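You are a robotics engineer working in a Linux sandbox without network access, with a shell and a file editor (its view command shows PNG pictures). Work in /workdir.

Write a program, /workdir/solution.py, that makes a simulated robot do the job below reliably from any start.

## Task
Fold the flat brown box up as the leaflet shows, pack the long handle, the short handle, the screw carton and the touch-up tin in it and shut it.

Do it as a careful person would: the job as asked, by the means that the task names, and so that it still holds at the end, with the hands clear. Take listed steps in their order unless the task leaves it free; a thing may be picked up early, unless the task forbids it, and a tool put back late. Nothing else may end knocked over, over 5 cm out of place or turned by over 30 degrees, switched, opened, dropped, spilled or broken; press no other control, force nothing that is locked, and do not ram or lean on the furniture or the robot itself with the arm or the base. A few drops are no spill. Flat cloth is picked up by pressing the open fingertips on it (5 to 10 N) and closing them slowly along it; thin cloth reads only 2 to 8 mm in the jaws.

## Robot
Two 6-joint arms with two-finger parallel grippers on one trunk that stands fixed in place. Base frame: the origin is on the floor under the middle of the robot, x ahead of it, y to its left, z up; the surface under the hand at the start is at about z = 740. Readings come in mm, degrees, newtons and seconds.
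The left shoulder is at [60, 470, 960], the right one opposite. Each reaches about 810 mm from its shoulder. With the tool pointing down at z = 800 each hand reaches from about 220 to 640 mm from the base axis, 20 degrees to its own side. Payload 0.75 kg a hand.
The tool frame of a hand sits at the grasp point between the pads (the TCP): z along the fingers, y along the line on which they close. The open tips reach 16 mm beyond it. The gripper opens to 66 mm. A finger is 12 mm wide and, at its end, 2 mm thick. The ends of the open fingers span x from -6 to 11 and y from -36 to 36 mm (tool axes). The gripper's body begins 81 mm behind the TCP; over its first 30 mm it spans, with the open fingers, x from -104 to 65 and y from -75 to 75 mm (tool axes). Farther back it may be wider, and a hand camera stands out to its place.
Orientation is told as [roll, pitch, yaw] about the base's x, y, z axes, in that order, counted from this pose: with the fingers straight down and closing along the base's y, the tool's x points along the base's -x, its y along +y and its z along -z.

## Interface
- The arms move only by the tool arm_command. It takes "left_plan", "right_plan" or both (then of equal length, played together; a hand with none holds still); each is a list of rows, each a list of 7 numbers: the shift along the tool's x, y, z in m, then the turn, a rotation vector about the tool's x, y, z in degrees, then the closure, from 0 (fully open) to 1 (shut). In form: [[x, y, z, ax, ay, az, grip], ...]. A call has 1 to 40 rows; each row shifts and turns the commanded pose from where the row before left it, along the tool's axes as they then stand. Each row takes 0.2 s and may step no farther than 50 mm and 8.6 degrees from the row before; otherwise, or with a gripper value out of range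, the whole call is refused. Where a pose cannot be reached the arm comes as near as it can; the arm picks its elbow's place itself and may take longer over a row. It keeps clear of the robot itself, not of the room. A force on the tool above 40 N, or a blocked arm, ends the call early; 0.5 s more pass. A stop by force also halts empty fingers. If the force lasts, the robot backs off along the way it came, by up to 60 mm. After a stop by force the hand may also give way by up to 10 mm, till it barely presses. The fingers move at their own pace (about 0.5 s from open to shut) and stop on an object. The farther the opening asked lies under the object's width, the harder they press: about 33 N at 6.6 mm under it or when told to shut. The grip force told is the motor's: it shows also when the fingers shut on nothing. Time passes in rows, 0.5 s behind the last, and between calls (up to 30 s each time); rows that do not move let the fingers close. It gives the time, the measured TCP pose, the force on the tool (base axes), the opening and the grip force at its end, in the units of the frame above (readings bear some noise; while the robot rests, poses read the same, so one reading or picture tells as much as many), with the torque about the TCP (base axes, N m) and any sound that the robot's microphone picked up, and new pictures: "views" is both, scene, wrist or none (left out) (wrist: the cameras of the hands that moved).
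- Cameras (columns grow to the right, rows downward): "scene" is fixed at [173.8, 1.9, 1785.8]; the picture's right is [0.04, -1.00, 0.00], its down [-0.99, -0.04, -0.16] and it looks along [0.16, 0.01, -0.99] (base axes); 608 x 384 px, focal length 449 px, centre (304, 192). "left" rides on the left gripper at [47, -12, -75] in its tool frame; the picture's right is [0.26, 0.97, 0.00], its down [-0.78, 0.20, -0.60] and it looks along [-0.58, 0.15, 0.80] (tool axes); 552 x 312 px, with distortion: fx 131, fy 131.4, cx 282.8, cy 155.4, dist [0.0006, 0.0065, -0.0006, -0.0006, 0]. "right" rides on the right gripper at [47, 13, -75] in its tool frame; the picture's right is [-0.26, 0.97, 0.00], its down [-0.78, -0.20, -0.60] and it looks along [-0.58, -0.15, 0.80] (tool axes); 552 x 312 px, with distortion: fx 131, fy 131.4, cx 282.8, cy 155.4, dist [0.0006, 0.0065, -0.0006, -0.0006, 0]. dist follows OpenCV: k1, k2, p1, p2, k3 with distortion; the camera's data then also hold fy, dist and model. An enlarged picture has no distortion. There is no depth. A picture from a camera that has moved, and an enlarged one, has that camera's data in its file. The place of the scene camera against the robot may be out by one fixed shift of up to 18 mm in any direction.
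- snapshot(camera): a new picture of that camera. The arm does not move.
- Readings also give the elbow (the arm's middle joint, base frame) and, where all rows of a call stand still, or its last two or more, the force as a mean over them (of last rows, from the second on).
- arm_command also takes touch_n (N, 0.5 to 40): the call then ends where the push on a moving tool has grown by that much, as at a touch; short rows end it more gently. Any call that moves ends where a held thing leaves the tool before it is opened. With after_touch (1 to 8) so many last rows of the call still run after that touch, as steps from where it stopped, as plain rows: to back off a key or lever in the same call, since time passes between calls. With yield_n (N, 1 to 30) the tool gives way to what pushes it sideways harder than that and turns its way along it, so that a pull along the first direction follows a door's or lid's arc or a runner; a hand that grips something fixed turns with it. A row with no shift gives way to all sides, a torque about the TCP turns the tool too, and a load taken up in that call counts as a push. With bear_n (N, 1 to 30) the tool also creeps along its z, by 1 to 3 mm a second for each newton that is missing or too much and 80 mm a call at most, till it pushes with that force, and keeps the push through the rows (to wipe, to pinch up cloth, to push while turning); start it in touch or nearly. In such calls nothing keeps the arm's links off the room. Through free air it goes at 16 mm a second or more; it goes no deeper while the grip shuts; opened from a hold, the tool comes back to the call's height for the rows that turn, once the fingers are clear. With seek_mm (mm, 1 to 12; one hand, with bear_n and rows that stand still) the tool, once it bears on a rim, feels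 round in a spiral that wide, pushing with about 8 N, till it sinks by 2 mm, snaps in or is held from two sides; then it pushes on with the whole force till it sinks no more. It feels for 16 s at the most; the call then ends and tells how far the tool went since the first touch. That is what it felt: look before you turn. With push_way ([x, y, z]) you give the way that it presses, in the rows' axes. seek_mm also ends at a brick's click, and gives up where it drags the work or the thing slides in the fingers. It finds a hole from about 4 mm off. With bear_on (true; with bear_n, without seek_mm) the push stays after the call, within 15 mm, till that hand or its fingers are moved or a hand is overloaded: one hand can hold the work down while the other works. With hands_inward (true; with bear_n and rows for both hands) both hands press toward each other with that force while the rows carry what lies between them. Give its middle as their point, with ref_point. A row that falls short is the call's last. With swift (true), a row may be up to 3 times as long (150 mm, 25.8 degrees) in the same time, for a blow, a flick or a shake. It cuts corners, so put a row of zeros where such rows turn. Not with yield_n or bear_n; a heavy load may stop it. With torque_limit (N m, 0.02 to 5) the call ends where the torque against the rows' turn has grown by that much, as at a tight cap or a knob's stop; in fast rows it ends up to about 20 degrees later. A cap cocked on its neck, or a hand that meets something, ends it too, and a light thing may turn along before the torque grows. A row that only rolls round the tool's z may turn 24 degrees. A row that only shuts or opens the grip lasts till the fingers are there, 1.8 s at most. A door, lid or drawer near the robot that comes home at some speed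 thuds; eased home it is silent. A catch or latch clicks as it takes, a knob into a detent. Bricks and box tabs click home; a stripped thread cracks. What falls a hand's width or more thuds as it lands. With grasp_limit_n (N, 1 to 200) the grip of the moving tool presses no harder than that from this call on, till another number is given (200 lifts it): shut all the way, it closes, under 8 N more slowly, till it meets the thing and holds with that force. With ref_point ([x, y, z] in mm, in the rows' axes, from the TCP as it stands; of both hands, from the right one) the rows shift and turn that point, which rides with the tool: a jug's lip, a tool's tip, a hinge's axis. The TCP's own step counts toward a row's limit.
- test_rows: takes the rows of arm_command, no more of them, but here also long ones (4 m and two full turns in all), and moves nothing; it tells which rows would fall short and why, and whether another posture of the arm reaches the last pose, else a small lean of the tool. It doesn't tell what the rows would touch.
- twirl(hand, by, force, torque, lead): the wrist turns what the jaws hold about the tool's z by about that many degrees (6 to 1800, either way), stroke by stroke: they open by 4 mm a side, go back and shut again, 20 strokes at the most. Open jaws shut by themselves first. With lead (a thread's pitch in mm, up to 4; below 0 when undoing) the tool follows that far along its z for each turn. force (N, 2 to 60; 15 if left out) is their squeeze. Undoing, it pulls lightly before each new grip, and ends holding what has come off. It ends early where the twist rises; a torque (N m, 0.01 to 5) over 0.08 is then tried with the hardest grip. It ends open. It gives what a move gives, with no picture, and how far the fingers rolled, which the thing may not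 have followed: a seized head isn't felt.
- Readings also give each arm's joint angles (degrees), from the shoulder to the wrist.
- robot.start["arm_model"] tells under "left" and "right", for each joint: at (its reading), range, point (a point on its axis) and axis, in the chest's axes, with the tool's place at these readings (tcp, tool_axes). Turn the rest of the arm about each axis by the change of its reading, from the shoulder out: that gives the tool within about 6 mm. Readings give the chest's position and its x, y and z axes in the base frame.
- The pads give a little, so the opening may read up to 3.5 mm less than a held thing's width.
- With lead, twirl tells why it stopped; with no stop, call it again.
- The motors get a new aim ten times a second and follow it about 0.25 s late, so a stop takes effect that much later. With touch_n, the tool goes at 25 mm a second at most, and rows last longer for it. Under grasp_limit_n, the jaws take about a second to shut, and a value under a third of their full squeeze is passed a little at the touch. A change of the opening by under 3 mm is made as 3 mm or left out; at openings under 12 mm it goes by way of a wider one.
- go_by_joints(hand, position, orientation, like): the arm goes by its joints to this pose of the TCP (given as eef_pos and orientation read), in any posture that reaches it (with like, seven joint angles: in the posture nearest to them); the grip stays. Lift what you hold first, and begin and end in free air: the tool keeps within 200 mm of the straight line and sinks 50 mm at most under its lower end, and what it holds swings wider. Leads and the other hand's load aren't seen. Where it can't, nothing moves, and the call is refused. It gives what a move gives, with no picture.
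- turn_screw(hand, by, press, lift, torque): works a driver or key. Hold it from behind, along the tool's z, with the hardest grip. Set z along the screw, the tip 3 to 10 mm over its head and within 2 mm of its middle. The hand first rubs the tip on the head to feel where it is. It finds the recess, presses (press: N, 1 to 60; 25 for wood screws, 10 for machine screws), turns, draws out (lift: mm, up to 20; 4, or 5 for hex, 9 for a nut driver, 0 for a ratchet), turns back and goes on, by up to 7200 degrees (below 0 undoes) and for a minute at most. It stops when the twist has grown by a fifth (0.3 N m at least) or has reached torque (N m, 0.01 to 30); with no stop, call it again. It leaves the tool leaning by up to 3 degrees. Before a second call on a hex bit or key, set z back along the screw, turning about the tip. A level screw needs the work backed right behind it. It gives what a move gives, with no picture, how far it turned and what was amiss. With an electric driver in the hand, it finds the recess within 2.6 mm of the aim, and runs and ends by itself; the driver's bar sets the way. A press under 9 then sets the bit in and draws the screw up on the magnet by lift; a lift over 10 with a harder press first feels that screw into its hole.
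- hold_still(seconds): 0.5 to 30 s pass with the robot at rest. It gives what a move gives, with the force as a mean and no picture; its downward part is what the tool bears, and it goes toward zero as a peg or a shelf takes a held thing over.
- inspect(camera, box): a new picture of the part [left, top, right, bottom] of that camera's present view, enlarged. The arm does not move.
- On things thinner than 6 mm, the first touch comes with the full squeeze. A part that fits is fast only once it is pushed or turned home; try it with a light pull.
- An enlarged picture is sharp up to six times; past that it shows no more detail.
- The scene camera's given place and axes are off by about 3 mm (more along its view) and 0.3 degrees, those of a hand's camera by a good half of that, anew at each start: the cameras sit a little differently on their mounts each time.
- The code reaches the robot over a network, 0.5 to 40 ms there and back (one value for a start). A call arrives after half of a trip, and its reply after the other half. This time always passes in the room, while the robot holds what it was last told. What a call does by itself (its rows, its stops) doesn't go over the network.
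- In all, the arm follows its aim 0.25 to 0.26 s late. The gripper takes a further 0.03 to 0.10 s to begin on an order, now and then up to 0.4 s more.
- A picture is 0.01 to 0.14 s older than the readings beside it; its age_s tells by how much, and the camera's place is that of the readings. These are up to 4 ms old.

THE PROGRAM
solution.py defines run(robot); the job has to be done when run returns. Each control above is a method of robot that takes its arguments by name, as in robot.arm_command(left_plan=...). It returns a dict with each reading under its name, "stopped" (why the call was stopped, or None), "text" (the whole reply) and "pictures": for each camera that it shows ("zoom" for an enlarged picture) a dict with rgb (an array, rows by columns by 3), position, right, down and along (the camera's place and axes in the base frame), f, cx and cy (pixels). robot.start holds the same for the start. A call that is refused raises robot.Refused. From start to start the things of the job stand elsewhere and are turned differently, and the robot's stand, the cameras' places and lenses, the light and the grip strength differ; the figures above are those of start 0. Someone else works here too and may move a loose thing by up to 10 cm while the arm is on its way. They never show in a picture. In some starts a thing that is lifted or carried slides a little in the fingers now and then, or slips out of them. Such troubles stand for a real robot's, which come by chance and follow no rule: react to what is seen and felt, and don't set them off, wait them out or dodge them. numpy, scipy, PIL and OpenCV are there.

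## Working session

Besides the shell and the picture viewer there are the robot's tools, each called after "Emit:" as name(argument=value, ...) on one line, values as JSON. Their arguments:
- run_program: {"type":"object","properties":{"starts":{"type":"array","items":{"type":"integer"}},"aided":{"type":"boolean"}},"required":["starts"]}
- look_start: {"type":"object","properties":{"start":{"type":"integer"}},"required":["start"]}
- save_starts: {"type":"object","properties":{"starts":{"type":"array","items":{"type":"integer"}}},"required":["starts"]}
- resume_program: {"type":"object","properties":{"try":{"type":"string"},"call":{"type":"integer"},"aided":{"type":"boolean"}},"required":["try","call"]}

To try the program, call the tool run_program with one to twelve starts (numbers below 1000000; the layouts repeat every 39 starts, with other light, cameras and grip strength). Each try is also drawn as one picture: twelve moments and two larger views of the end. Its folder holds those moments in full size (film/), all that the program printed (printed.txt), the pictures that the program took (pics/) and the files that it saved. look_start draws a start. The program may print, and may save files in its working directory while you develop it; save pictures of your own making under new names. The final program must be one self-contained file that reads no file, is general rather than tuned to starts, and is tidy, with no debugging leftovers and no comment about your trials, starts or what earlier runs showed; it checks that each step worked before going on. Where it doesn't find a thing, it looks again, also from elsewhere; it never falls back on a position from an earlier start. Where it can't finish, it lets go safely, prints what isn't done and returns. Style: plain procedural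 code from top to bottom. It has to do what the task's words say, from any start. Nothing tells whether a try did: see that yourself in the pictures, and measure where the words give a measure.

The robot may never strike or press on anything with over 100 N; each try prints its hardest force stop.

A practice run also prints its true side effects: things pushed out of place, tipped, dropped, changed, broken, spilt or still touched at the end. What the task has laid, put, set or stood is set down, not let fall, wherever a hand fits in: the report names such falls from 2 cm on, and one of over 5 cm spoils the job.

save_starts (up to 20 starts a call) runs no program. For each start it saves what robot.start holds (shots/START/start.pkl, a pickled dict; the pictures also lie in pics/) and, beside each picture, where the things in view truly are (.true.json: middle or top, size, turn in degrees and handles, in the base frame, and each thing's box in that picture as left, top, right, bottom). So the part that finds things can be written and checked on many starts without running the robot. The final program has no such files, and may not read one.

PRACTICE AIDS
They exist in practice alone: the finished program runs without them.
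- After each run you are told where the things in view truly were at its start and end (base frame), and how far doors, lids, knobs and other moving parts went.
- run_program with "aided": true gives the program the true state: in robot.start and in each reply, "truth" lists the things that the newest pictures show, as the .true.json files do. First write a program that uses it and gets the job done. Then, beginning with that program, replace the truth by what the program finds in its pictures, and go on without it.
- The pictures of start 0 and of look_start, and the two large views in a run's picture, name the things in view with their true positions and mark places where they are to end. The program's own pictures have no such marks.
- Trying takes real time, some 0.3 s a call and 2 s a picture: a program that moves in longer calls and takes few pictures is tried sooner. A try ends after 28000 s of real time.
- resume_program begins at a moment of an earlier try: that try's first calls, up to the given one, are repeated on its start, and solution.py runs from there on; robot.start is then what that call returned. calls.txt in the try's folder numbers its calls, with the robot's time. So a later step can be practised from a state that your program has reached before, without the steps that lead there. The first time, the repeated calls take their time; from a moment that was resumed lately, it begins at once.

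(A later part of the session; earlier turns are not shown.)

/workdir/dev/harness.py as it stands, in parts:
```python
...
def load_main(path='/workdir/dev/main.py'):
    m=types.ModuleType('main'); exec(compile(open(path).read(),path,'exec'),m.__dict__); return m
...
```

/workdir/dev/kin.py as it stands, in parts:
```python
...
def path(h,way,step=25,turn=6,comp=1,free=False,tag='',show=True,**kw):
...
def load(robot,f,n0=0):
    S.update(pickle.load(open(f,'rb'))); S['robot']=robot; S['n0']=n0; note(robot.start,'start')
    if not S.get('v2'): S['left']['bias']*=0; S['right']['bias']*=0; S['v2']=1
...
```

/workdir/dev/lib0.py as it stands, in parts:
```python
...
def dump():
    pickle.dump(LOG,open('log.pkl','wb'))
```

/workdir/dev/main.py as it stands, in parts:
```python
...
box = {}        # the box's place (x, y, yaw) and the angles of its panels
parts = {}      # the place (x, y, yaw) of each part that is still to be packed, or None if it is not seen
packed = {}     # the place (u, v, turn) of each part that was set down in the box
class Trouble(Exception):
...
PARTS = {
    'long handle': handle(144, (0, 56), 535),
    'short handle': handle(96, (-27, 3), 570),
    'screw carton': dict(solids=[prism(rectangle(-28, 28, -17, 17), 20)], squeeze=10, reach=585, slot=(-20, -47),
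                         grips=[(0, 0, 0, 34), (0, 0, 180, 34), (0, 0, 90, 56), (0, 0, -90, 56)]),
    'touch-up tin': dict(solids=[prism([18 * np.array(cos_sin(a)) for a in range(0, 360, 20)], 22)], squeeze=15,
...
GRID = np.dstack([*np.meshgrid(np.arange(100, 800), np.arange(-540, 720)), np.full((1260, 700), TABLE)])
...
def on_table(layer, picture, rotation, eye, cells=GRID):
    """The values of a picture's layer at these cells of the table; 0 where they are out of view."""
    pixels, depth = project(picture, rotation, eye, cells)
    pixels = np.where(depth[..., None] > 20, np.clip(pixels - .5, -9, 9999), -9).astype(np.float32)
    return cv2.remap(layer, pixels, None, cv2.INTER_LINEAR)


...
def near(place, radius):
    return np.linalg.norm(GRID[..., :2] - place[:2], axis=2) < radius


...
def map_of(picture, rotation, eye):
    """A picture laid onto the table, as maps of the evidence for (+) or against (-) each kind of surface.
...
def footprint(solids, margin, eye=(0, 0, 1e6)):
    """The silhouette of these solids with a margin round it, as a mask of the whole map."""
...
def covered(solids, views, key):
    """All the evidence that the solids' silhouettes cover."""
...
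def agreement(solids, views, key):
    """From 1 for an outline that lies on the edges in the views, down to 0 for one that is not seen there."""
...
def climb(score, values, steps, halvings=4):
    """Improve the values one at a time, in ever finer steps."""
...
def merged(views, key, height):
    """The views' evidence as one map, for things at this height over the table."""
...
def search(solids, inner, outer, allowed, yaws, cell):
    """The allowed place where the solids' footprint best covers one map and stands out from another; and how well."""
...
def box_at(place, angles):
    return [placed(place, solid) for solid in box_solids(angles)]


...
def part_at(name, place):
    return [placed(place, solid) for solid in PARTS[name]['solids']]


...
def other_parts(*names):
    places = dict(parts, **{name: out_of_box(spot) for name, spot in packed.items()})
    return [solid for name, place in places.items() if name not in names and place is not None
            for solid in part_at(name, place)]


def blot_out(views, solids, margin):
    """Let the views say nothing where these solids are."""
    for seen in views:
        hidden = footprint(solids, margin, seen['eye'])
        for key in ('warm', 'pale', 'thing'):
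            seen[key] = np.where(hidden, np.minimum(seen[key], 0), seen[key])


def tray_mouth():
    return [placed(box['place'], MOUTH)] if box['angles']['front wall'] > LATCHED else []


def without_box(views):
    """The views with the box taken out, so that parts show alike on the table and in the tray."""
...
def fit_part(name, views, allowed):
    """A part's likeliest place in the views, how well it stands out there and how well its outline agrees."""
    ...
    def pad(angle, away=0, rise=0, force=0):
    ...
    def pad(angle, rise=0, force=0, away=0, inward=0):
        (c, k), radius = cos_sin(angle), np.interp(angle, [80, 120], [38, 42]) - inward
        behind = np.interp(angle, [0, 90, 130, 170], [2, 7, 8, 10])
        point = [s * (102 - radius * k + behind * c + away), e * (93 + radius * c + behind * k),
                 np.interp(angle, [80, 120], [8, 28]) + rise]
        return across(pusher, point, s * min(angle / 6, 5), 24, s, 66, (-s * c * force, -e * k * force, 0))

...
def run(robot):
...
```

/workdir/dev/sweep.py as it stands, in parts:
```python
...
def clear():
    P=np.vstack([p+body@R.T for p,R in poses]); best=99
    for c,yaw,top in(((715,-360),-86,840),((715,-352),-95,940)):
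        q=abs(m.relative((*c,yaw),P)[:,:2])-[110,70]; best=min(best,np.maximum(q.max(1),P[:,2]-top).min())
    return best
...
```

View /workdir/runs/104_start244/film.png

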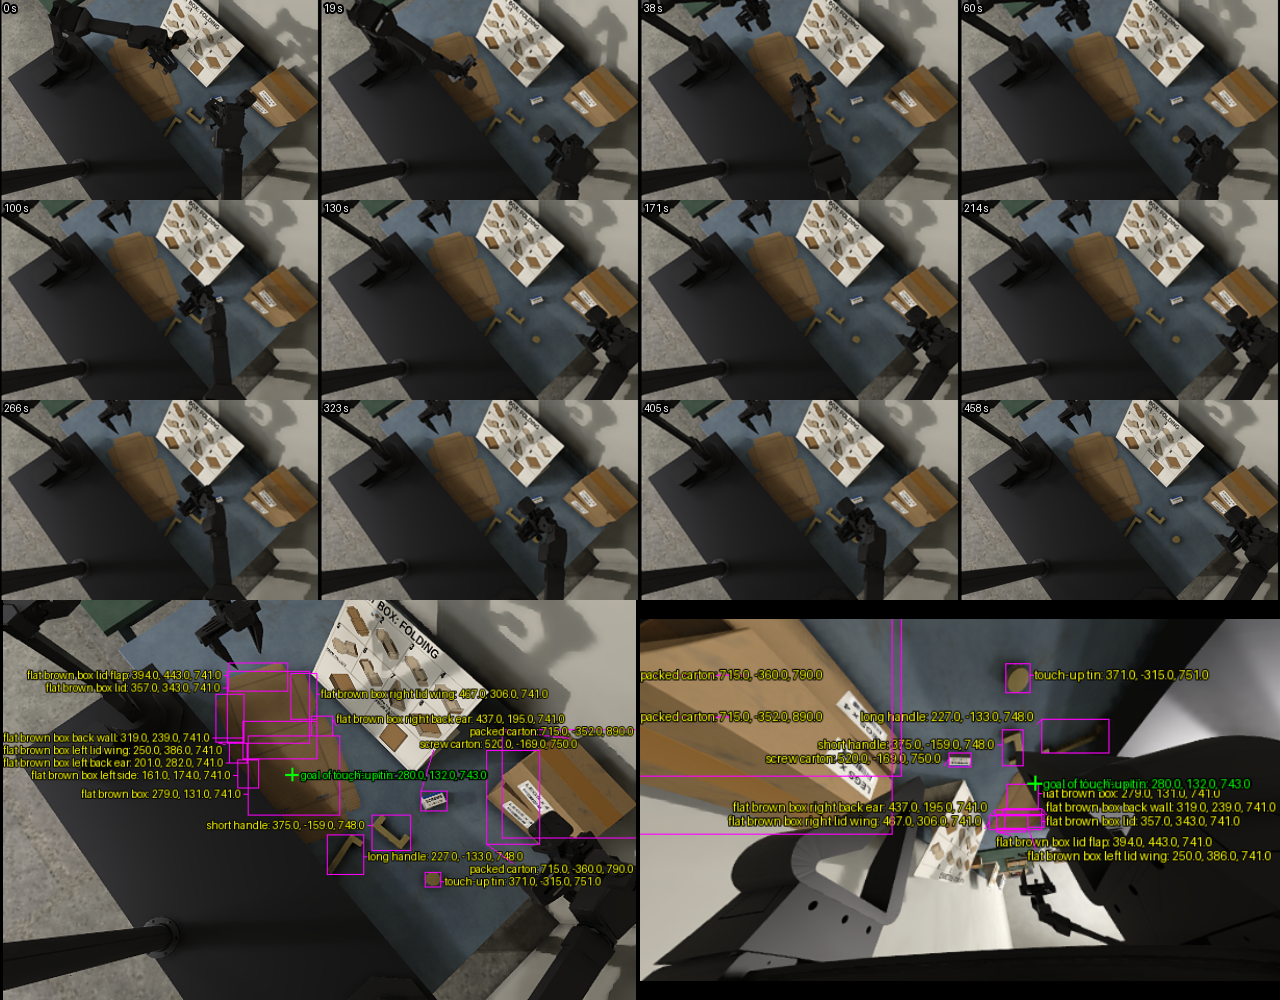

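```bash
cd /workdir; cat dev/harness.py | head -150; cat dev/partscore.py
```

```text
"dev wrapper round main.py: logs, truth comparison, checkpoints"
import sys,pickle,time,copy,traceback,importlib.util,types
import numpy as np
np.set_printoptions(suppress=True,linewidth=200,precision=1)
def load_main(path='/workdir/dev/main.py'):
    m=types.ModuleType('main'); exec(compile(open(path).read(),path,'exec'),m.__dict__); return m
NM={'left side':'near side','right side':'far side','front wall':'front wall','wall top':'wall top','inner wall':'inner wall','back wall':'back wall','lid':'lid','lid flap':'flap','left front ear':'near front ear','right front ear':'far front ear','left back ear':'near back ear','right back ear':'far back ear','left lid wing':'near wing','right lid wing':'far wing'}
SH={'near side':'nS','far side':'fS','front wall':'F','wall top':'T','inner wall':'I','back wall':'B','lid':'L','flap':'P','near front ear':'nfe','far front ear':'ffe','near back ear':'nbe','far back ear':'fbe','near wing':'nW','far wing':'fW'}
PIV={'near side':(-101.5,0),'far side':(101.5,0),'front wall':(0,-91.5),'back wall':(0,91.5),'wall top':(0,-139.5),'inner wall':(0,-145.8),'lid':(0,139.5),'flap':(0,311.7),'near front ear':(-125.35,-88.5),'far front ear':(125.35,-88.5),'near back ear':(-125.35,88.5),'far back ear':(125.35,88.5),'near wing':(-97,225.6),'far wing':(97,225.6)}
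def f(v,n=0): return '['+' '.join(f'{x:.{n}f}' for x in v)+']'
def truth_box(m,T):
    ang=dict.fromkeys(m.PANELS,0.); ang.update({NM[k[15:]]:t['now'] for k,t in T.items() if k[15:] in NM})
    fr={None:(np.eye(3),np.zeros(3))}
    for n,(par,h,ax,_) in m.PANELS.items():
        R=m.rot(*np.multiply(ax,ang[n])); Rp,tp=fr[par]; fr[n]=Rp@R,Rp@(h-R@h)+tp
    A=[];B=[]
    for k,t in T.items():
        if k=='flat brown box': A.append([0,0]);B.append(t['centre'][:2])
        n=NM.get(k[15:])
        if n: R,p=fr[m.PANELS[n][0]]; A.append((R@[*PIV[n],1.5]+p)[:2]);B.append(t['pivot'][:2])
    if len(A)<3: return None,ang
    A=np.array(A,float);B=np.array(B);a=A-A.mean(0);b=B-B.mean(0)
    yaw=np.degrees(np.arctan2((a[:,0]*b[:,1]-a[:,1]*b[:,0]).sum(),(a*b).sum()))
    return np.r_[B.mean(0)-m.rot(z=yaw)[:2,:2]@A.mean(0),yaw],ang
class Proxy:
    def __init__(s,robot,m,start=None,n=0):
        s.r=robot;s.m=m;s.start=start or robot.start;s.Refused=robot.Refused;s.n=n;s.T={};s.fresh={};s.shown={};s.take(robot.start)
    def take(s,r):
        for t in r.get('truth') or []: s.T[t['name']]=t; s.fresh[t['name']]=t
    def __getattr__(s,name):
        def call(**kw):
            if name=='arm_command' and s.__dict__.get('film'): kw.setdefault('views',s.film)
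            s.n+=1; r=getattr(s.r,name)(**kw); s.take(r); m=s.m
            if name=='inspect': s.pic=r['pictures']['zoom']
            if 'left_eef_pos' in r:
                fn=[x.name for x in traceback.extract_stack() if x.filename.endswith('main.py')]
                fn=[x for x in fn if x not in('go','follow','take_front_wall','leave_front_wall','stand_aside')][-1:]; old=m.state.get('reply'); m.state['reply']=r; t=''
                for h in ('left','right'):
                    if 'joints' in m.arms.get(h,{}) :
                        p=m.true_pose(h,m.read_joints(h))[0]
                        t+=f" {h[0].upper() if h+'_plan' in kw else h[0]}{f(m.relative(m.box['place'],p))}e{f(m.lag_of(h))}F{f(r[h+'_ft_force'])}g{r[h+'_finger_gap']:.0f}"+(f"/{r[h+'_grasp_force']:.0f}" if r[h+'_grasp_force']>2 and r[h+'_finger_gap']>1 else '')
                m.state['reply']=old
                ch=' '.join(f"{SH[NM[k[15:]]]}={v['now']:.0f}" for k,v in s.T.items() if k[15:] in NM and abs(v['now']-s.shown.get(k,0))>1.5 and not s.shown.update({k:v['now']}))
                ex=[l[:150] for l in r['text'].split('\n') if l.startswith(('stopped','heard')) or 'out of reach' in l]
                print(('#! ' if any('heard' not in l for l in ex) else '')+str(s.n),*fn,t,ch,*ex)
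            return r
        return call
def setup(robot,resume=None,use_truth=False,out=True):
    m=load_main(); 
    if out: sys.stdout=open('out.txt','w',buffering=1)
    if resume:
        d=pickle.load(open(resume,'rb')); P=Proxy(robot,m,d['start'],d['n']); P.T={**d['T'],**P.T}
        for k in('state','arms','box','parts'): getattr(m,k).update(d[k])
        m.state.update(robot=P,reply=d['state']['reply']); m.state.setdefault('trunk',256); m.state.setdefault('edge',200); m.state.setdefault('balks',0); m.state.setdefault('failed',[]); m.state.setdefault('work','near side')
        m.packed.update(d['packed'] if isinstance(d['packed'],dict) else {n:(*m.PARTS[n]['slot'],180*(n=='long handle')) for n in d['packed']})
        L=m.state.get('leaflet')
        if L is not None and L.ndim==2:
            ys=np.where(L.any(1))[0][40:-40]; k,c=np.polyfit(ys-540,L[ys].argmax(1)+100,1); m.state['leaflet']=np.array([c+k*(ys.mean()-540),ys.mean()-540,-np.degrees(np.arctan(k))])
        if 'bare' in m.state: m.state['headroom']=m.find_headroom()
    else: P=Proxy(robot,m)
    m.P=P; P.data=[]; P.shots=[]
    def save():
        pickle.dump(dict(start=P.start,n=P.n,T=P.T,state={k:v for k,v in m.state.items() if k!='robot'},arms=m.arms,box={k:v for k,v in m.box.items() if k!='views'},parts=m.parts,packed=m.packed),open(f'ck{P.n}.pkl','wb'))
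    m.save=save
    map_of=m.map_of
    def map2(pic,R,eye): P.shots.append((pic,R,eye)); return map_of(pic,R,eye)
    m.map_of=map2
    def record(kind,before,**kw):
        P.data.append(dict(kind=kind,n=P.n,shots=P.shots,T=dict(P.T),before=before,after=copy.deepcopy({k:v for k,v in m.box.items() if k!='views'}),parts=copy.deepcopy(m.parts),**kw)); P.shots=[]
    def wrap(name,after,ck=False):
        fn=getattr(m,name)
        def w(*a,**k):
            P.fresh={}; P.shots=[]; before=copy.deepcopy({k:v for k,v in m.box.items() if k!='views'}); t=time.process_time(); r=None
            try: r=fn(*a,**k); return r
            finally:
                record(name,before,args=a); print(f'# {P.n} {name} {time.process_time()-t:.0f}s',after(a,r))
                if ck: save()
        w.__name__=name; setattr(m,name,w)
    def box_line(a,r):
        tp,ta=truth_box(m,P.fresh); b=m.box; s=f(b['place'],1)
        if tp is not None:
            d=b['place']-tp; s+=' err'+f(d,1)
            if use_truth and 'bias' in m.state: b['place']=tp+m.state['bias']
            else: m.state['bias']=d
        _,ta=truth_box(m,P.T)
        s+=' '+' '.join(f"{SH[k]}{ta[k]:.0f}/{b['angles'][k]:.0f}" for k in SH if k in a or abs(ta[k]-b['angles'][k])>6 or abs(ta[k]-P.shown.get('#'+k,0))>3)
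        P.shown.update({'#'+k:v for k,v in ta.items()})
        if use_truth and P.T: b['angles']=ta
        return s+f" sure {getattr(m,'sure',0):.2f}"
    fit_box=m.fit_box
    def fb(*a,**k):
        r=fit_box(*a,**k); m.sure=r[2]; return r
    m.fit_box=fb
    def part_err(n):
        p=m.parts.get(n); t=P.T.get(n)
        if p is None: return n[:5]+' None'
        if t is None: return n[:5]+f(p)
        per=360 if 'handle' in n else 180
        return n[:5]+f(p[:2])+'err'+f([*(p[:2]-t['centre'][:2]),0 if 'tin' in n else (p[2]-t['yaw']+per/2)%per-per/2])+f"z{t['centre'][2]:.0f}" 
    def cal_line(a,r):
        m.state.pop('bias',None)
        return f"{r} {box_line((),r)} "+' '.join(f(m.arms[h]['offsets'],1) for h in m.arms)+' scene'+f(m.state['scene'][1]-P.start['pictures']['scene']['position'])
    wrap('look_at_box',box_line,True); wrap('find_blank',box_line); wrap('calibrate',cal_line,True)
    def gl(a,r):
        tp,_=truth_box(m,P.fresh); return f(r-m.box['place'],1)+(' err'+f(r-tp,1) if tp is not None else '')+f' sure {m.sure:.2f}'
    wrap('glance_at_box',gl)
    wrap('survey',lambda a,r:' '.join(part_err(n) for n in m.parts if m.packed.get(n) is None)+f" edge{m.state.get('edge')}",True); wrap('look_at_part',lambda a,r:part_err(a[0]))
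    m.print=lambda *a:print('#!',*a)
    m.finish=lambda:pickle.dump(P.data,open('data.pkl','wb'))
    return m,P
def guarded(m,fn):
    try: fn()
    except Exception: print('#! '+traceback.format_exc().replace('\n','\n#! ')[-900:])
    finally: m.finish()
def drops(m,P,vs=None):
    "practice only: let go of each part once on its way over the tray"
    rng=np.random.default_rng(int(abs(P.start['left_eef_pos'][0])*10)); lower=m.lower_into_box; pack=m.pack_part; todo=dict(vs or {})
    if vs is None: todo={n:rng.uniform(-100,-42) for n in m.PARTS}
    def pack2(name,*a): m.cur=name; return pack(name,*a)
    def lower2(grasp,goal):
        if m.cur not in todo: return lower(grasp,goal)
        v=todo.pop(m.cur); u=m.relative(m.box['place'],[*goal[:2],0])[0]
        at=lambda v:(*m.placed(m.box['place'],[u,v,0])[:2],goal[2])
        m.go(right=[m.grasp_point(grasp,at(-175),h,0) for h in (45,82)]+[m.grasp_point(grasp,at(v),79,0)],step=20)
        m.go(right=[m.stay('right',66)]*2,rubbing=True)
        raise m.Trouble(f'TEST DROP at v={v:.0f}')
    m.pack_part=pack2; m.lower_into_box=lower2
"scores of the part fits in the stored surveys"
import sys,glob,pickle; sys.path.insert(0,'/workdir/dev')
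from harness import *
import cv2
from multiprocessing import Pool
S=pickle.load(open('dev/surveys.pkl','rb'))
def one(key):
    cv2.setNumThreads(1); m=load_main(); r=S[key]; m.box.update(r['box']); log=[]
    se,ag,fp=m.search,m.agreement,m.fit_part; last={}
    def se2(*a): x=se(*a); last['score']=x[1]; last['p']=x[0]; return x
    def ag2(*a): last['sure']=ag(*a); return last['sure']
    def fp2(n,*a):
        p=fp(n,*a); t=r['T'].get(n); e=np.linalg.norm(last['p'][:2]-t['centre'][:2]) if t else -1
        log.append(f"{n[:2]}{'+' if p is not None else '-'}{last['score']:.2f}/{last['sure']:.2f}"+(f'!{e:.0f}' if e>20 else '')); return p
    m.search,m.agreement,m.fit_part=se2,ag2,fp2
    n=4 if m.tray_mouth() else 3
    m.find_parts([m.map_of(*s) for s in r['shots'][:n]]); return f'{key[0]} {key[1]} '+' '.join(log)
if __name__=='__main__':
    with Pool(2) as p:
        for l in p.imap(one,[k for k in S if k[0]>='092' and k[0][:3] not in('093','094') or k[0][:3]=='094' and k[1]==0]): print(l,flush=True)
```

```bash
cd /workdir; cat > dev/showsurvey.py <<'EOF'
"showsurvey.py run call name: the survey's pictures and maps round a part"
import sys,pickle; sys.path.insert(0,'/workdir/dev')
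from harness import *
import cv2
m=load_main(); run=sys.argv[1]; n=int(sys.argv[2]); name=sys.argv[3]
D=pickle.load(open(f'/workdir/runs/{run}/data.pkl','rb')); r=[x for x in D if x['n']==n and x['kind']=='survey'][0]
m.box.update(r['before']); t=r['T'][name]; place=np.array([*t['centre'][:2],t['yaw']]); tiles=[]
V=m.without_box([m.map_of(*s) for s in r['shots']])
for (pic,R,eye),v in zip(r['shots'],V):
    x,y=(place[:2]-m.CORNER).astype(int)
    crop=lambda g:cv2.resize(np.pad(g,((125,125),(125,125),(0,0)))[y:y+250,x:x+250],(300,300))
    im=m.on_table(pic['rgb'],pic,R,eye); row=[crop(im),crop(np.clip(im*3.,0,255).astype(np.uint8))]
    for key in ('thing',):
        g=np.dstack([128+127*np.clip(v[key],-1,1)]*3).astype(np.uint8)
        cv2.drawContours(g,cv2.findContours(m.footprint(m.part_at(name,place),0,eye).astype(np.uint8),cv2.RETR_LIST,cv2.CHAIN_APPROX_NONE)[0],-1,(255,0,0),1); row.append(crop(g))
    tiles.append(np.vstack(row))
cv2.imwrite('/workdir/dev/refit.png',np.hstack(tiles)[...,::-1])
for k in range(3,len(V)+1):
    print(k,[np.round(x,2) for x in m.fit_part(name,V[:k],m.near(place,25))],[np.round(x,2) for x in m.fit_part(name,V[:k],m.GRID[...,0]<720)],place)
EOF
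python3 dev/showsurvey.py 104_start244 36 'long handle'
```

```text
3 [array([ 236.2, -132. ,   16. ]), np.float64(0.28), np.float32(0.94)] [array([ 391.2, -179.6,  103. ]), np.float64(0.44), np.float32(0.5)] [ 227. -133.   15.]
4 [array([ 237., -132.,   16.]), np.float64(0.29), np.float32(0.95)] [array([ 391.8, -182.2,  102. ]), np.float64(0.45), np.float32(0.55)] [ 227. -133.   15.]
5 [array([ 237.1, -131.8,   15. ]), np.float64(0.25), np.float32(0.94)] [array([ 391.4, -181.1,  101.5]), np.float64(0.45), np.float32(0.53)] [ 227. -133.   15.]
```

View /workdir/dev/refit.png

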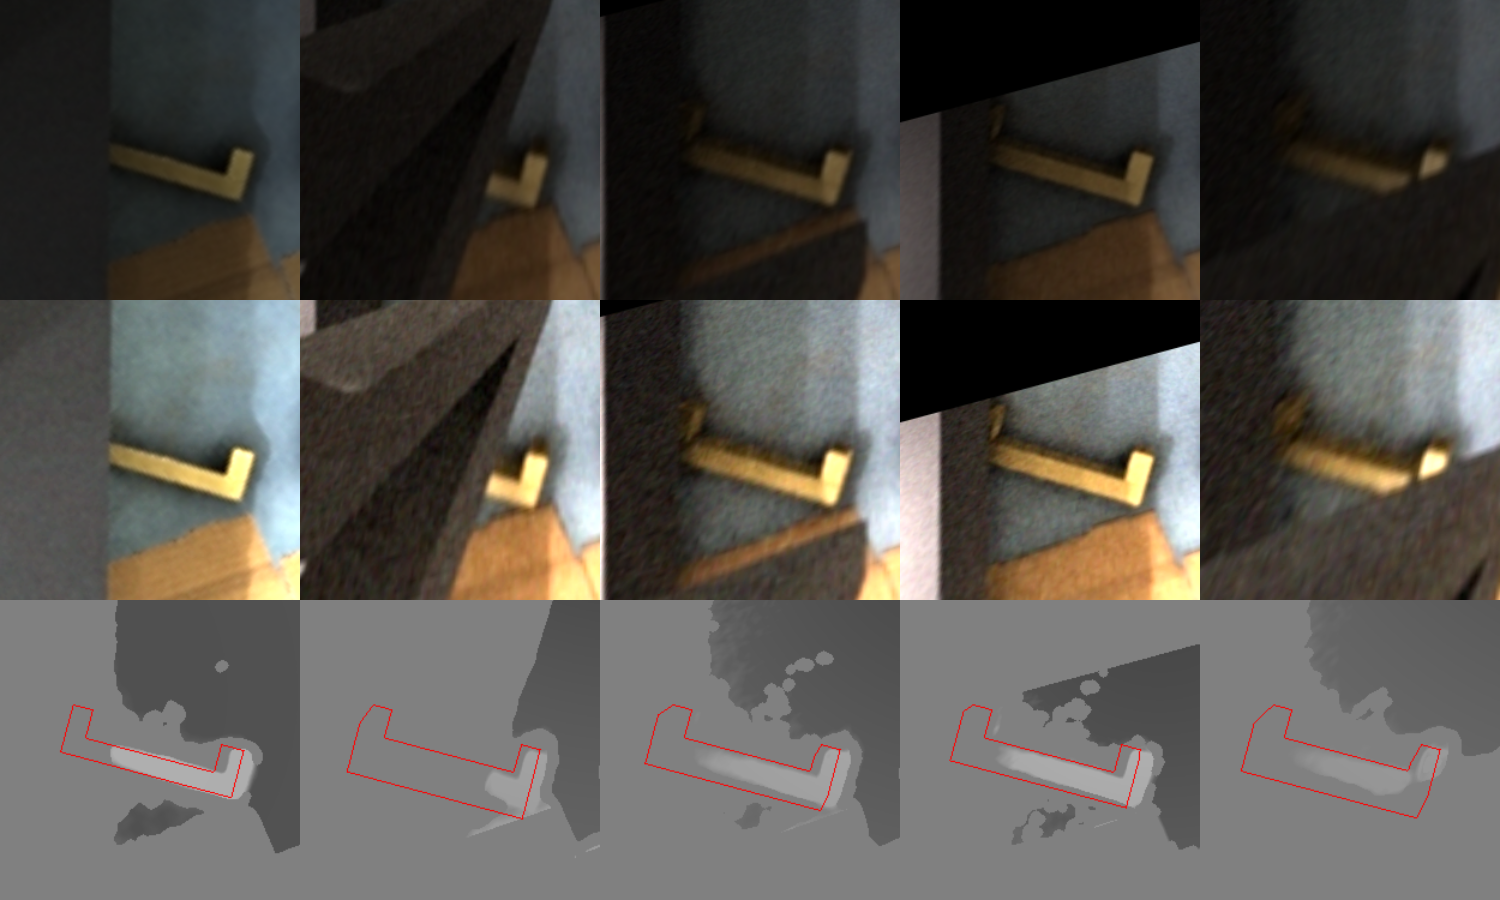

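```bash
cd /workdir; ls -d runs/*/data.pkl | sed 's/_start.*//' | sort | uniq -c | tail -20; du -sh runs; df -h . | tail -1; python3 - <<'EOF'
import pickle
S=pickle.load(open('dev/surveys.pkl','rb')); print(len(S), list(S)[:3], list(S)[-3:], list(S[list(S)[0]]))
EOF
python3 dev/showpart.py 104_start250 $(grep 'look_at_part.*short' runs/104_start250/out.txt | awk '{print $2}' | head -3); grep -n 'look_at_part\|survey\|Moving' runs/104_start250/out.txt | cut -c1-200
```

```text
      1 runs/078
      1 runs/080
      1 runs/081
      1 runs/082
      1 runs/083
      1 runs/084
      1 runs/085
      1 runs/088
      1 runs/089
      8 runs/092
      1 runs/093
      6 runs/094
      1 runs/096
      8 runs/097
      8 runs/098
      2 runs/100
      1 runs/101
      4 runs/102
      8 runs/103
      4 runs/104
18G	runs
/dev/vda        252G   20G   62G  25% /
62 [('058_start0', 0), ('058_start3', 0), ('061_start0', 0)] [('097_start225', 1), ('097_start226', 0), ('097_start226', 1)] ['shots', 'box', 'parts', 'T']
574 [ 221.5 -224.5  -90. ] [ 242.5 -233.5   84. ] 0.41 0.48 1.0
892 [ 221.5 -224.5  -90. ] [ 216.5 -223.5  -96. ] 0.62 0.93 0.95
903 [ 219.5 -223.5  -90. ] [ 242.5 -223.5  168. ] 0.04 0.26 0.0
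24:28 survey  l[-142 202 245]e[-1 0 -0]F[2 -1 -0]g66 R[70 -568 264]e[-1 0 -3]F[-8 0 -3]g66 
25:31 survey  l[-142 202 245]e[-1 0 0]F[2 -0 -1]g66 R[62 -410 266]e[1 -0 -1]F[-8 -4 -3]g66 
26:# 32 survey 10s long [468 -149]err[3 -5 0]z748 short[224 -224]err[2 -2 -2]z748 screw[364 -349]err[-2 -2 1]z750 touch[563 -172]err[0 -4 0]z751 edge189
28:# 36 look_at_part 2s long [465 -150]err[0 -6 -1]z748
247:307 survey  l[-7 330 241]e[2 -1 3]F[-4 1 -1]g66 R[1 3 186]e[1 0 -0]F[-8 -12 -2]g66 
248:309 survey  l[-7 330 241]e[2 -1 3]F[-3 0 -0]g66 R[16 -369 266]e[-0 2 -1]F[9 2 2]g66 
249:312 survey  l[-7 330 241]e[3 -1 4]F[-3 0 -1]g66 R[31 -212 267]e[-1 1 -1]F[-8 -4 -3]g66 
250:314 survey  l[-7 329 242]e[3 -2 4]F[-1 0 -0]g66 R[-60 -148 267]e[-0 2 -0]F[8 4 2]g66 
251:316 survey  l[-7 329 241]e[3 -2 4]F[-0 0 0]g66 R[95 -323 269]e[-0 1 1]F[-9 0 -3]g66 
252:# 317 survey 24s long [364 -222]err[-1 -4 -1]z748 short None screw[361 -351]err[-5 -4 -0]z750 touch[562 -175]err[-1 -7 0]z751 edge249
254:# 321 look_at_part 2s long [362 -221]err[-3 -4 -1]z748
267:# 340 look_at_part 1s screw[361 -351]err[-5 -4 -2]z750
280:# 359 look_at_part 0s touch[560 -174]err[-3 -6 0]z751
292:375 survey  l[-6 330 240]e[3 -1 2]F[0 0 2]g66 R[2 4 184]e[2 1 -2]F[-9 -11 -2]g65 
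293:377 survey  l[-6 330 240]e[3 -1 2]F[1 0 -0]g66 R[16 -364 266]e[-0 3 -0]F[9 2 1]g65 
294:380 survey  l[-6 330 240]e[3 -1 2]F[0 -0 1]g66 R[34 -206 266]e[2 4 -2]F[-7 -3 -2]g65 
295:# 381 survey 4s short[222 -224]err[-0 -2 0]z748 edge248
297:# 574 look_at_part 2s short None
298:#! Moving the short handle: the short handle is not where it was
306:584 survey  l[-6 328 240]e[2 -2 3]F[-0 -0 -0]g66 R[1 4 185]e[1 1 -1]F[-9 -12 -3]g65 
307:586 survey  l[-6 328 240]e[2 -2 3]F[-0 -0 -1]g66 R[16 -365 267]e[-1 3 0]F[9 1 1]g65 
308:589 survey  l[-6 328 240]e[2 -2 3]F[1 1 -0]g66 R[32 -208 266]e[-0 2 -2]F[-7 -4 -2]g65 
309:# 590 survey 5s short[222 -224]err[-0 -2 0]z748 edge250
311:# 892 look_at_part 2s short[220 -224]err[-2 -2 0]z748
320:# 903 look_at_part 2s short[412 -232]err[-2 -5 -1]z748
333:920 survey  l[-7 329 241]e[2 -2 3]F[-0 -1 -1]g66 R[-0 4 184]e[-0 1 -2]F[-9 -11 -2]g66 
334:922 survey  l[-7 329 241]e[2 -2 3]F[1 -2 -0]g66 R[16 -364 267]e[-0 4 1]F[10 3 1]g66 
335:925 survey  l[-7 329 241]e[2 -2 3]F[0 -1 -0]g66 R[33 -209 266]e[2 1 -1]F[-8 -4 -1]g66 
336:# 926 survey 2s  edge197
```

View /workdir/dev/refit.png

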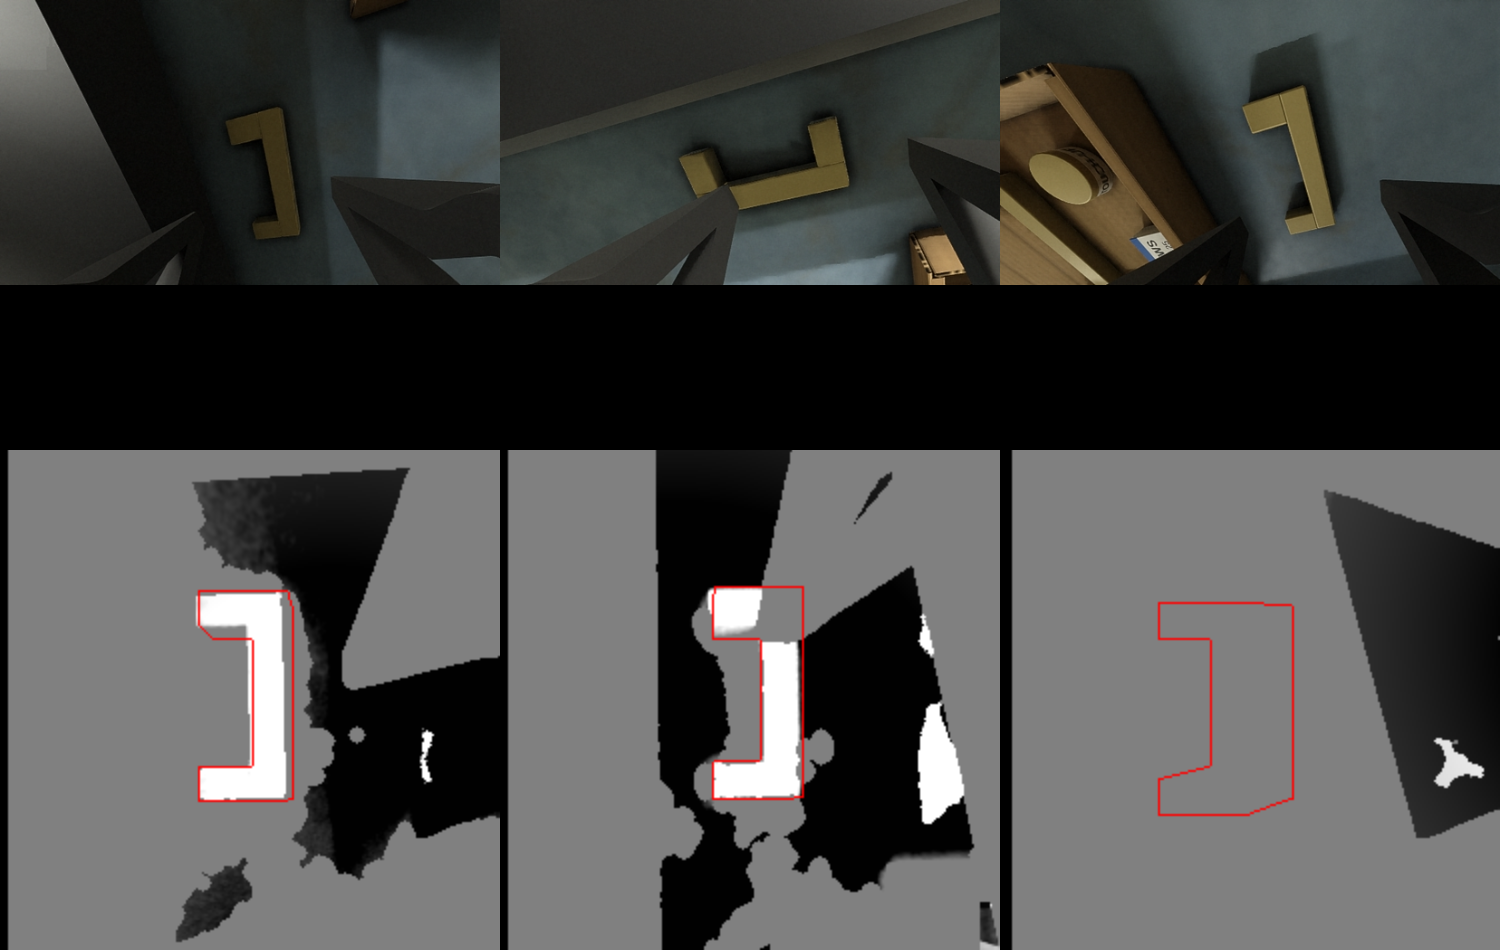

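```bash
cd /workdir; cat > dev/partreg.py <<'EOF'
"marks of true and false part fits in stored surveys, for several weights of an unknown surround"
import sys,glob,pickle,os; sys.path.insert(0,'/workdir/dev')
from harness import *
import cv2
from multiprocessing import Pool
KS=(0,.5)
def fit(m,name,views,allowed,k):
    key='pale' if name=='screw carton' else 'warm'; yaws=[0] if 'tin' in name else range(-180,180,6)
    o=m.merged(views,'thing',11); o=o-k*(1-abs(o))
    p,sc=m.search(m.PARTS[name]['solids'],m.merged(views,key,11),o,allowed,yaws,2)
    p=m.climb(lambda v:m.covered(m.part_at(name,v),views,'thing'),p,[3,3,4],3)
    return p,float(sc),float(m.agreement(m.part_at(name,p),views,'thing'))
def one(run):
    cv2.setNumThreads(1); m=load_main(); out=[]
    D=pickle.load(open(run+'/data.pkl','rb')); seen=0
    for r in D:
        if r['kind']!='survey' or not os.path.exists(f"{run}/ck{r['n']}.pkl"): continue
        ck=pickle.load(open(f"{run}/ck{r['n']}.pkl",'rb')); m.box.update(r['before']); m.packed.clear(); m.packed.update(ck['packed'])
        names=[n for n in m.PARTS if n not in m.packed and n in r['T']]
        if not names or seen>=2: continue
        seen+=1
        V=[m.map_of(*s) for s in r['shots'][:4 if m.tray_mouth() else 3]]
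        true={n:np.array([*r['T'][n]['centre'][:2],r['T'][n]['yaw']]) for n in names}
        est={n:(r['parts'][n] if r['parts'].get(n) is not None and np.linalg.norm(r['parts'][n][:2]-true[n][:2])<20 else true[n]) for n in names}
        allowed=(m.GRID[...,0]<720)&~m.footprint(m.box_at(m.box['place'],m.box['angles']),8)|m.footprint(m.tray_mouth(),0)
        m.parts.update(dict.fromkeys(m.PARTS)); rest=m.without_box(V); m.blot_out(rest,m.other_parts(*names),5)
        empty=[dict(v) for v in rest]
        for n in names: m.blot_out(empty,m.part_at(n,est[n]),4)
        for n in names:
            for k in KS:
                t=fit(m,n,rest,m.near(true[n],25),k); g=fit(m,n,empty,allowed,k)
                w=fit(m,n,rest,allowed&~m.near(true[n],45),k) if 'screw' not in n else g
                out.append(dict(run=run[5:],n=r['n'],name=n,k=k,true=true[n],t=t,g=g,w=w))
    return out
if __name__=='__main__':
    runs=[os.path.dirname(p) for p in sorted(glob.glob('runs/*/data.pkl')) if p[5:8]>='092' and p[5:8] not in('093','096','100','101')]
    R=[]
    with Pool(2) as p:
        for o in p.imap(one,runs[::-1]): R+=o; pickle.dump(R,open('dev/partreg.pkl','wb')); print(len(R),flush=True)
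EOF
timeout 3000 python3 dev/partreg.py > /tmp/partreg.log 2>&1; tail -3 /tmp/partreg.log
```

```text
Still running in the background as job /tmp/bash_jobs.1000/c5fce1367060 (pid 7489).
```

```bash
cd /workdir; wc -l /tmp/partreg.log; tail -2 /tmp/partreg.log; cat > dev/partregshow.py <<'EOF'
import pickle,numpy as np,sys
np.set_printoptions(suppress=True,precision=0)
R=pickle.load(open('dev/partreg.pkl','rb'))
for k in sorted({r['k'] for r in R}):
    Q=[r for r in R if r['k']==k]; print('== k',k,len(Q))
    def err(r):
        p=r['t'][0]; per=360 if 'handle' in r['name'] else 180
        return np.linalg.norm(p[:2]-r['true'][:2]), 0 if 'tin' in r['name'] else abs((p[2]-r['true'][2]+per/2)%per-per/2)
    print('lowest true');
    for r in sorted(Q,key=lambda r:r['t'][1])[:10]: print(' ',r['run'],r['n'],r['name'],r['true'],'%.2f/%.2f'%r['t'][1:],'err %.0f %.0f'%err(r))
    print('wrong true'); 
    for r in Q:
        if err(r)[0]>14 or err(r)[1]>10: print(' ',r['run'],r['n'],r['name'],r['true'],'%.2f/%.2f'%r['t'][1:],'err %.0f %.0f'%err(r))
    print('highest false (parts blotted, sure>.6)')
    for r in sorted([r for r in Q if r['g'][2]>.6],key=lambda r:-r['g'][1])[:8]: print(' ',r['run'],r['n'],r['name'],r['g'][0],'%.2f/%.2f'%r['g'][1:],'true %.2f/%.2f'%r['t'][1:])
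    print('highest false (on other parts, sure>.6)')
    for r in sorted([r for r in Q if r['w'][2]>.6],key=lambda r:-r['w'][1])[:8]: print(' ',r['run'],r['n'],r['name'],r['w'][0],'%.2f/%.2f'%r['w'][1:],'true %.2f/%.2f'%r['t'][1:])
EOF
python3 dev/partregshow.py
```

```text
59 /tmp/partreg.log
    raise value
ValueError: dictionary update sequence element #0 has length 12; 2 is required
== k 0 288
lowest true
  097_start224 357 long handle [ 458. -350.    0.] -0.01/1.00 err 47 180
  104_start244 49 long handle [ 227. -133.   15.] 0.28/0.94 err 9 1
  104_start244 36 long handle [ 227. -133.   15.] 0.28/0.94 err 9 1
  104_start250 317 short handle [ 222. -222.  -90.] 0.42/1.00 err 3 0
  103_start250 310 short handle [ 222. -222.  -90.] 0.45/1.00 err 3 2
  102_start281 319 long handle [ 398. -162.  179.] 0.46/1.00 err 2 1
  104_start250 32 short handle [ 222. -222.  -90.] 0.47/1.00 err 3 2
  094_start205 32 long handle [ 227. -133.   15.] 0.49/0.99 err 4 0
  103_start250 32 short handle [ 222. -222.  -90.] 0.49/1.00 err 2 0
  097_start212 324 long handle [ 293. -320.   90.] 0.50/0.89 err 3 1
wrong true
  097_start224 357 long handle [ 458. -350.    0.] -0.01/1.00 err 47 180
highest false (parts blotted, sure>.6)
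  097_start222 32 screw carton [ 210. -229.  -86.] 0.58/0.62 true 0.96/0.99
  097_start222 326 screw carton [ 210. -228.  -92.] 0.58/0.76 true 0.90/0.94
  103_start251 325 screw carton [ 210. -247.  -90.] 0.48/1.00 true 0.87/0.99
  102_start239 32 screw carton [ 220. -244.  -92.] 0.46/0.97 true 0.86/0.77
  098_start230 334 screw carton [169. -48. -90.] 0.46/0.96 true 0.90/0.88
  094_start205 32 screw carton [ 226. -522.    0.] 0.44/0.91 true 0.91/0.79
  102_start281 32 screw carton [ 204. -243. -107.] 0.44/0.87 true 0.72/0.89
  098_start224 353 screw carton [ 437. -393. -191.] 0.44/0.90 true 0.97/0.99
highest false (on other parts, sure>.6)
  097_start223 32 touch-up tin [408. -61.  14.] 0.76/0.65 true 0.94/0.99
  094_start207 295 short handle [ 300. -212.   -5.] 0.76/0.84 true 0.94/1.00
  094_start207 32 short handle [ 300. -214.   -6.] 0.76/0.82 true 0.93/1.00
  094_start205 373 short handle [ 412. -253.   -2.] 0.75/0.80 true 0.92/0.99
  097_start226 346 short handle [ 424. -244. -180.] 0.75/0.73 true 0.86/0.97
  097_start223 335 short handle [ 489. -218. -179.] 0.75/0.71 true 0.94/0.98
  104_start290 319 short handle [ 442. -360.    0.] 0.75/0.78 true 0.92/1.00
  097_start222 32 short handle [ 580. -131. -182.] 0.75/0.75 true 0.88/0.97
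== k 0.5 288
lowest true
  097_start224 357 long handle [ 458. -350.    0.] 0.05/1.00 err 48 180
  104_start244 49 long handle [ 227. -133.   15.] 0.55/0.94 err 10 1
  104_start244 36 long handle [ 227. -133.   15.] 0.55/0.94 err 9 1
  104_start250 317 short handle [ 222. -222.  -90.] 0.68/1.00 err 4 0
  094_start205 32 long handle [ 227. -133.   15.] 0.68/0.99 err 4 0
  097_start212 324 long handle [ 293. -320.   90.] 0.70/0.89 err 3 1
  103_start250 310 short handle [ 222. -222.  -90.] 0.70/1.00 err 4 0
  104_start250 32 short handle [ 222. -222.  -90.] 0.72/1.00 err 4 0
  102_start281 319 long handle [ 398. -162.  179.] 0.72/1.00 err 2 1
  098_start221 32 screw carton [ 224. -145. -151.] 0.72/0.97 err 10 3
wrong true
  098_start221 32 long handle [ 453. -326. -159.] 0.91/0.93 err 14 0
  097_start224 357 long handle [ 458. -350.    0.] 0.05/1.00 err 48 180
highest false (parts blotted, sure>.6)
  103_start251 325 screw carton [ 210. -247.  -90.] 0.73/1.00 true 0.90/0.99
  097_start222 326 screw carton [ 209. -228.  -88.] 0.71/0.73 true 0.94/0.94
  102_start239 32 screw carton [ 220. -244.  -90.] 0.70/0.98 true 0.91/0.77
  097_start222 32 screw carton [ 210. -228.  -87.] 0.70/0.66 true 0.96/0.99
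  098_start230 334 screw carton [169. -48. -90.] 0.70/0.96 true 0.95/0.88
  102_start281 32 screw carton [ 204. -243. -107.] 0.69/0.87 true 0.73/0.89
  098_start230 32 screw carton [176. -46. -96.] 0.68/0.75 true 0.92/0.87
  102_start281 319 screw carton [ 197. -240.  -85.] 0.68/0.73 true 0.98/0.99
highest false (on other parts, sure>.6)
  094_start207 295 short handle [ 300. -212.   -5.] 0.78/0.84 true 0.96/1.00
  094_start207 32 short handle [ 300. -214.   -6.] 0.77/0.82 true 0.96/1.00
  097_start223 32 touch-up tin [408. -61.  14.] 0.77/0.65 true 0.94/0.99
  094_start210 303 short handle [ 422. -231. -175.] 0.76/0.68 true 0.83/0.85
  094_start205 373 short handle [ 412. -253.   -2.] 0.76/0.80 true 0.95/0.99
  094_start205 32 short handle [ 254. -128.   14.] 0.76/0.90 true 0.94/0.99
  104_start290 319 short handle [ 442. -360.    0.] 0.76/0.78 true 0.95/1.00
  098_start231 32 short handle [ 582. -120.  108.] 0.76/0.76 true 0.94/0.99
```

```bash
cd /workdir; python3 - <<'EOF'
import pickle,numpy as np
np.set_printoptions(suppress=True,precision=0)
R=pickle.load(open('dev/partreg.pkl','rb'))
for k in (0,.5):
  for name in ('long handle','short handle','touch-up tin'):
    Q=[r for r in R if r['k']==k and r['name']==name]; print('== k',k,name,len(Q),'true min',np.round(sorted(r['t'][1] for r in Q)[:5],2).tolist())
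    for r in sorted([r for r in Q if r['g'][2]>.6],key=lambda r:-r['g'][1])[:4]: print('  blotted',r['run'],r['n'],r['g'][0],'%.2f/%.2f'%r['g'][1:],'true %.2f/%.2f'%r['t'][1:])
    for r in sorted([r for r in Q if r['w'][2]>.6],key=lambda r:r['t'][1]-r['w'][1])[:3]: print('  other',r['run'],r['n'],r['w'][0],'%.2f/%.2f'%r['w'][1:],'true %.2f/%.2f'%r['t'][1:])
Q=[r for r in R if r['k']==0 and r['name']=='screw carton']; print(np.round(sorted(r['t'][1] for r in Q)[:8],2).tolist(),np.round(sorted(r['t'][2] for r in Q)[:8],2).tolist())
EOF
grep '^#' runs/097_start224/out.txt | sed -n '/^# 3[0-9][0-9]/p' | cut -c1-200 | head
```

```text
== k 0 long handle 72 true min [-0.01, 0.28, 0.28, 0.46, 0.49]
  blotted 104_start290 319 [ 420. -360.    1.] 0.23/0.99 true 0.91/1.00
  blotted 102_start239 32 [368. -73. 174.] 0.23/0.94 true 0.83/0.89
  blotted 104_start290 32 [484. -62. 146.] 0.23/1.00 true 0.89/1.00
  blotted 097_start222 32 [ 559. -126.  174.] 0.22/0.99 true 0.91/0.98
  other 097_start224 357 [ 443. -219. -180.] 0.71/0.63 true -0.01/1.00
  other 097_start212 324 [ 337. -302. -186.] 0.55/0.74 true 0.50/0.89
  other 102_start281 319 [ 363. -308. -172.] 0.38/0.60 true 0.46/1.00
== k 0 short handle 72 true min [0.42, 0.45, 0.47, 0.49, 0.61]
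  blotted 097_start224 357 [ 472. -220. -180.] 0.35/0.99 true 0.98/0.99
  blotted 104_start290 319 [ 325. -224. -180.] 0.23/1.00 true 0.92/1.00
  blotted 103_start251 325 [ 328. -219. -181.] 0.23/0.99 true 0.92/0.99
  blotted 098_start231 334 [ 492. -239.   44.] 0.23/1.00 true 0.93/0.99
  other 104_start250 317 [ 341. -222. -180.] 0.72/0.71 true 0.42/1.00
  other 103_start250 310 [ 387. -224. -176.] 0.72/0.70 true 0.45/1.00
  other 104_start250 32 [ 481. -130. -109.] 0.69/0.68 true 0.47/1.00
== k 0 touch-up tin 72 true min [0.68, 0.8, 0.8, 0.81, 0.81]
  blotted 097_start224 357 [ 379. -224.    0.] 0.33/0.99 true 0.93/0.99
  blotted 104_start244 36 [ 294. -118.   10.] 0.29/0.84 true 0.95/0.95
  blotted 104_start244 49 [ 294. -118.    0.] 0.27/0.88 true 0.94/0.94
  blotted 102_start239 32 [ 554. -132.   -1.] 0.25/0.91 true 0.89/0.92
  other 098_start228 335 [ 395. -234.   -4.] 0.74/0.61 true 0.68/0.99
  other 094_start209 32 [ 552. -331.    4.] 0.67/0.62 true 0.80/0.86
  other 094_start209 334 [ 552. -266.    7.] 0.69/0.66 true 0.82/0.95
== k 0.5 long handle 72 true min [0.05, 0.55, 0.55, 0.68, 0.7]
  blotted 102_start239 32 [368. -73. 174.] 0.24/0.94 true 0.89/0.89
  blotted 104_start290 32 [484. -62. 146.] 0.24/1.00 true 0.93/1.00
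  blotted 104_start290 319 [ 420. -360.    1.] 0.24/0.99 true 0.95/1.00
  blotted 097_start222 32 [ 559. -126.  174.] 0.23/0.99 true 0.94/0.98
  other 097_start224 357 [ 443. -219. -180.] 0.71/0.63 true 0.05/1.00
  other 097_start212 324 [ 337. -302. -186.] 0.62/0.74 true 0.70/0.89
  other 098_start230 334 [ 423. -298.   90.] 0.63/0.67 true 0.78/0.94
== k 0.5 short handle 72 true min [0.68, 0.7, 0.72, 0.73, 0.78]
  blotted 097_start224 357 [ 472. -220. -180.] 0.35/0.99 true 0.99/0.99
  blotted 103_start251 325 [ 328. -219. -181.] 0.24/0.99 true 0.95/0.99
  blotted 104_start290 319 [ 325. -224. -180.] 0.24/1.00 true 0.95/1.00
  blotted 094_start209 32 [ 558. -296.   84.] 0.23/0.97 true 0.96/0.98
  other 104_start250 317 [ 340. -222. -182.] 0.73/0.71 true 0.68/1.00
  other 104_start250 32 [ 481. -130. -111.] 0.75/0.69 true 0.72/1.00
  other 103_start250 310 [ 387. -224. -176.] 0.73/0.70 true 0.70/1.00
== k 0.5 touch-up tin 72 true min [0.81, 0.84, 0.84, 0.86, 0.86]
  blotted 097_start224 357 [ 379. -224.    0.] 0.33/0.99 true 0.94/0.99
  blotted 104_start244 36 [ 294. -118.   12.] 0.33/0.84 true 0.95/0.95
  blotted 104_start244 49 [ 294. -118.    0.] 0.32/0.88 true 0.94/0.94
  blotted 102_start239 32 [ 554. -132.   -1.] 0.25/0.91 true 0.92/0.92
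  other 098_start228 335 [ 395. -234.   -4.] 0.75/0.61 true 0.84/0.99
  other 094_start209 334 [ 552. -266.    7.] 0.70/0.66 true 0.84/0.95
  other 097_start223 32 [408. -61.  14.] 0.77/0.65 true 0.94/0.99
[0.61, 0.7, 0.72, 0.75, 0.76, 0.77, 0.77, 0.78] [0.69, 0.69, 0.72, 0.73, 0.75, 0.75, 0.76, 0.76]
# 306 look_at_box 2s [390.2 -52.2 -0.8] err[5.4 2.5 -0.7] T92/82 I87/98 fW22/14 sure 0.99
# 320 look_at_box 2s [397.0 -51.2 -1.9] err[10.6 1.5 0.8] T92/82 I87/98 fW98/101 sure 0.99
# 327 look_at_box 2s [397.0 -50.8 -1.9] err[5.4 2.0 -0.4] T92/82 I87/98 sure 0.99
# 339 look_at_box 2s [400.5 -52.5 -1.9] err[5.5 0.7 -0.4] T91/82 I89/98 P68/60 sure 0.95
# 346 look_at_box 2s [401.0 -51.5 -1.9] err[5.4 1.0 -0.5] T90/82 I89/98 sure 0.98
# 357 survey 28s long [445 -220]err[-13 130 179]z72 short None screw[439 -293]err[9 4 1]z750 touch None edge186
# 361 look_at_part 2s long [445 -220]err[-13 130 -180]z72
# 368 glance_at_box 1s [-0.8 0.0 -0.2] err[7.4 1.1 -0.1] sure 0.96
# 371 glance_at_box 1s [-1.0 0.2 -0.3] err[7.1 1.3 -0.2] sure 0.98
# 376 look_at_box 2s [401.0 -50.2 -1.9] err[5.4 2.2 -0.5] T90/82 I89/98 sure 0.98
```

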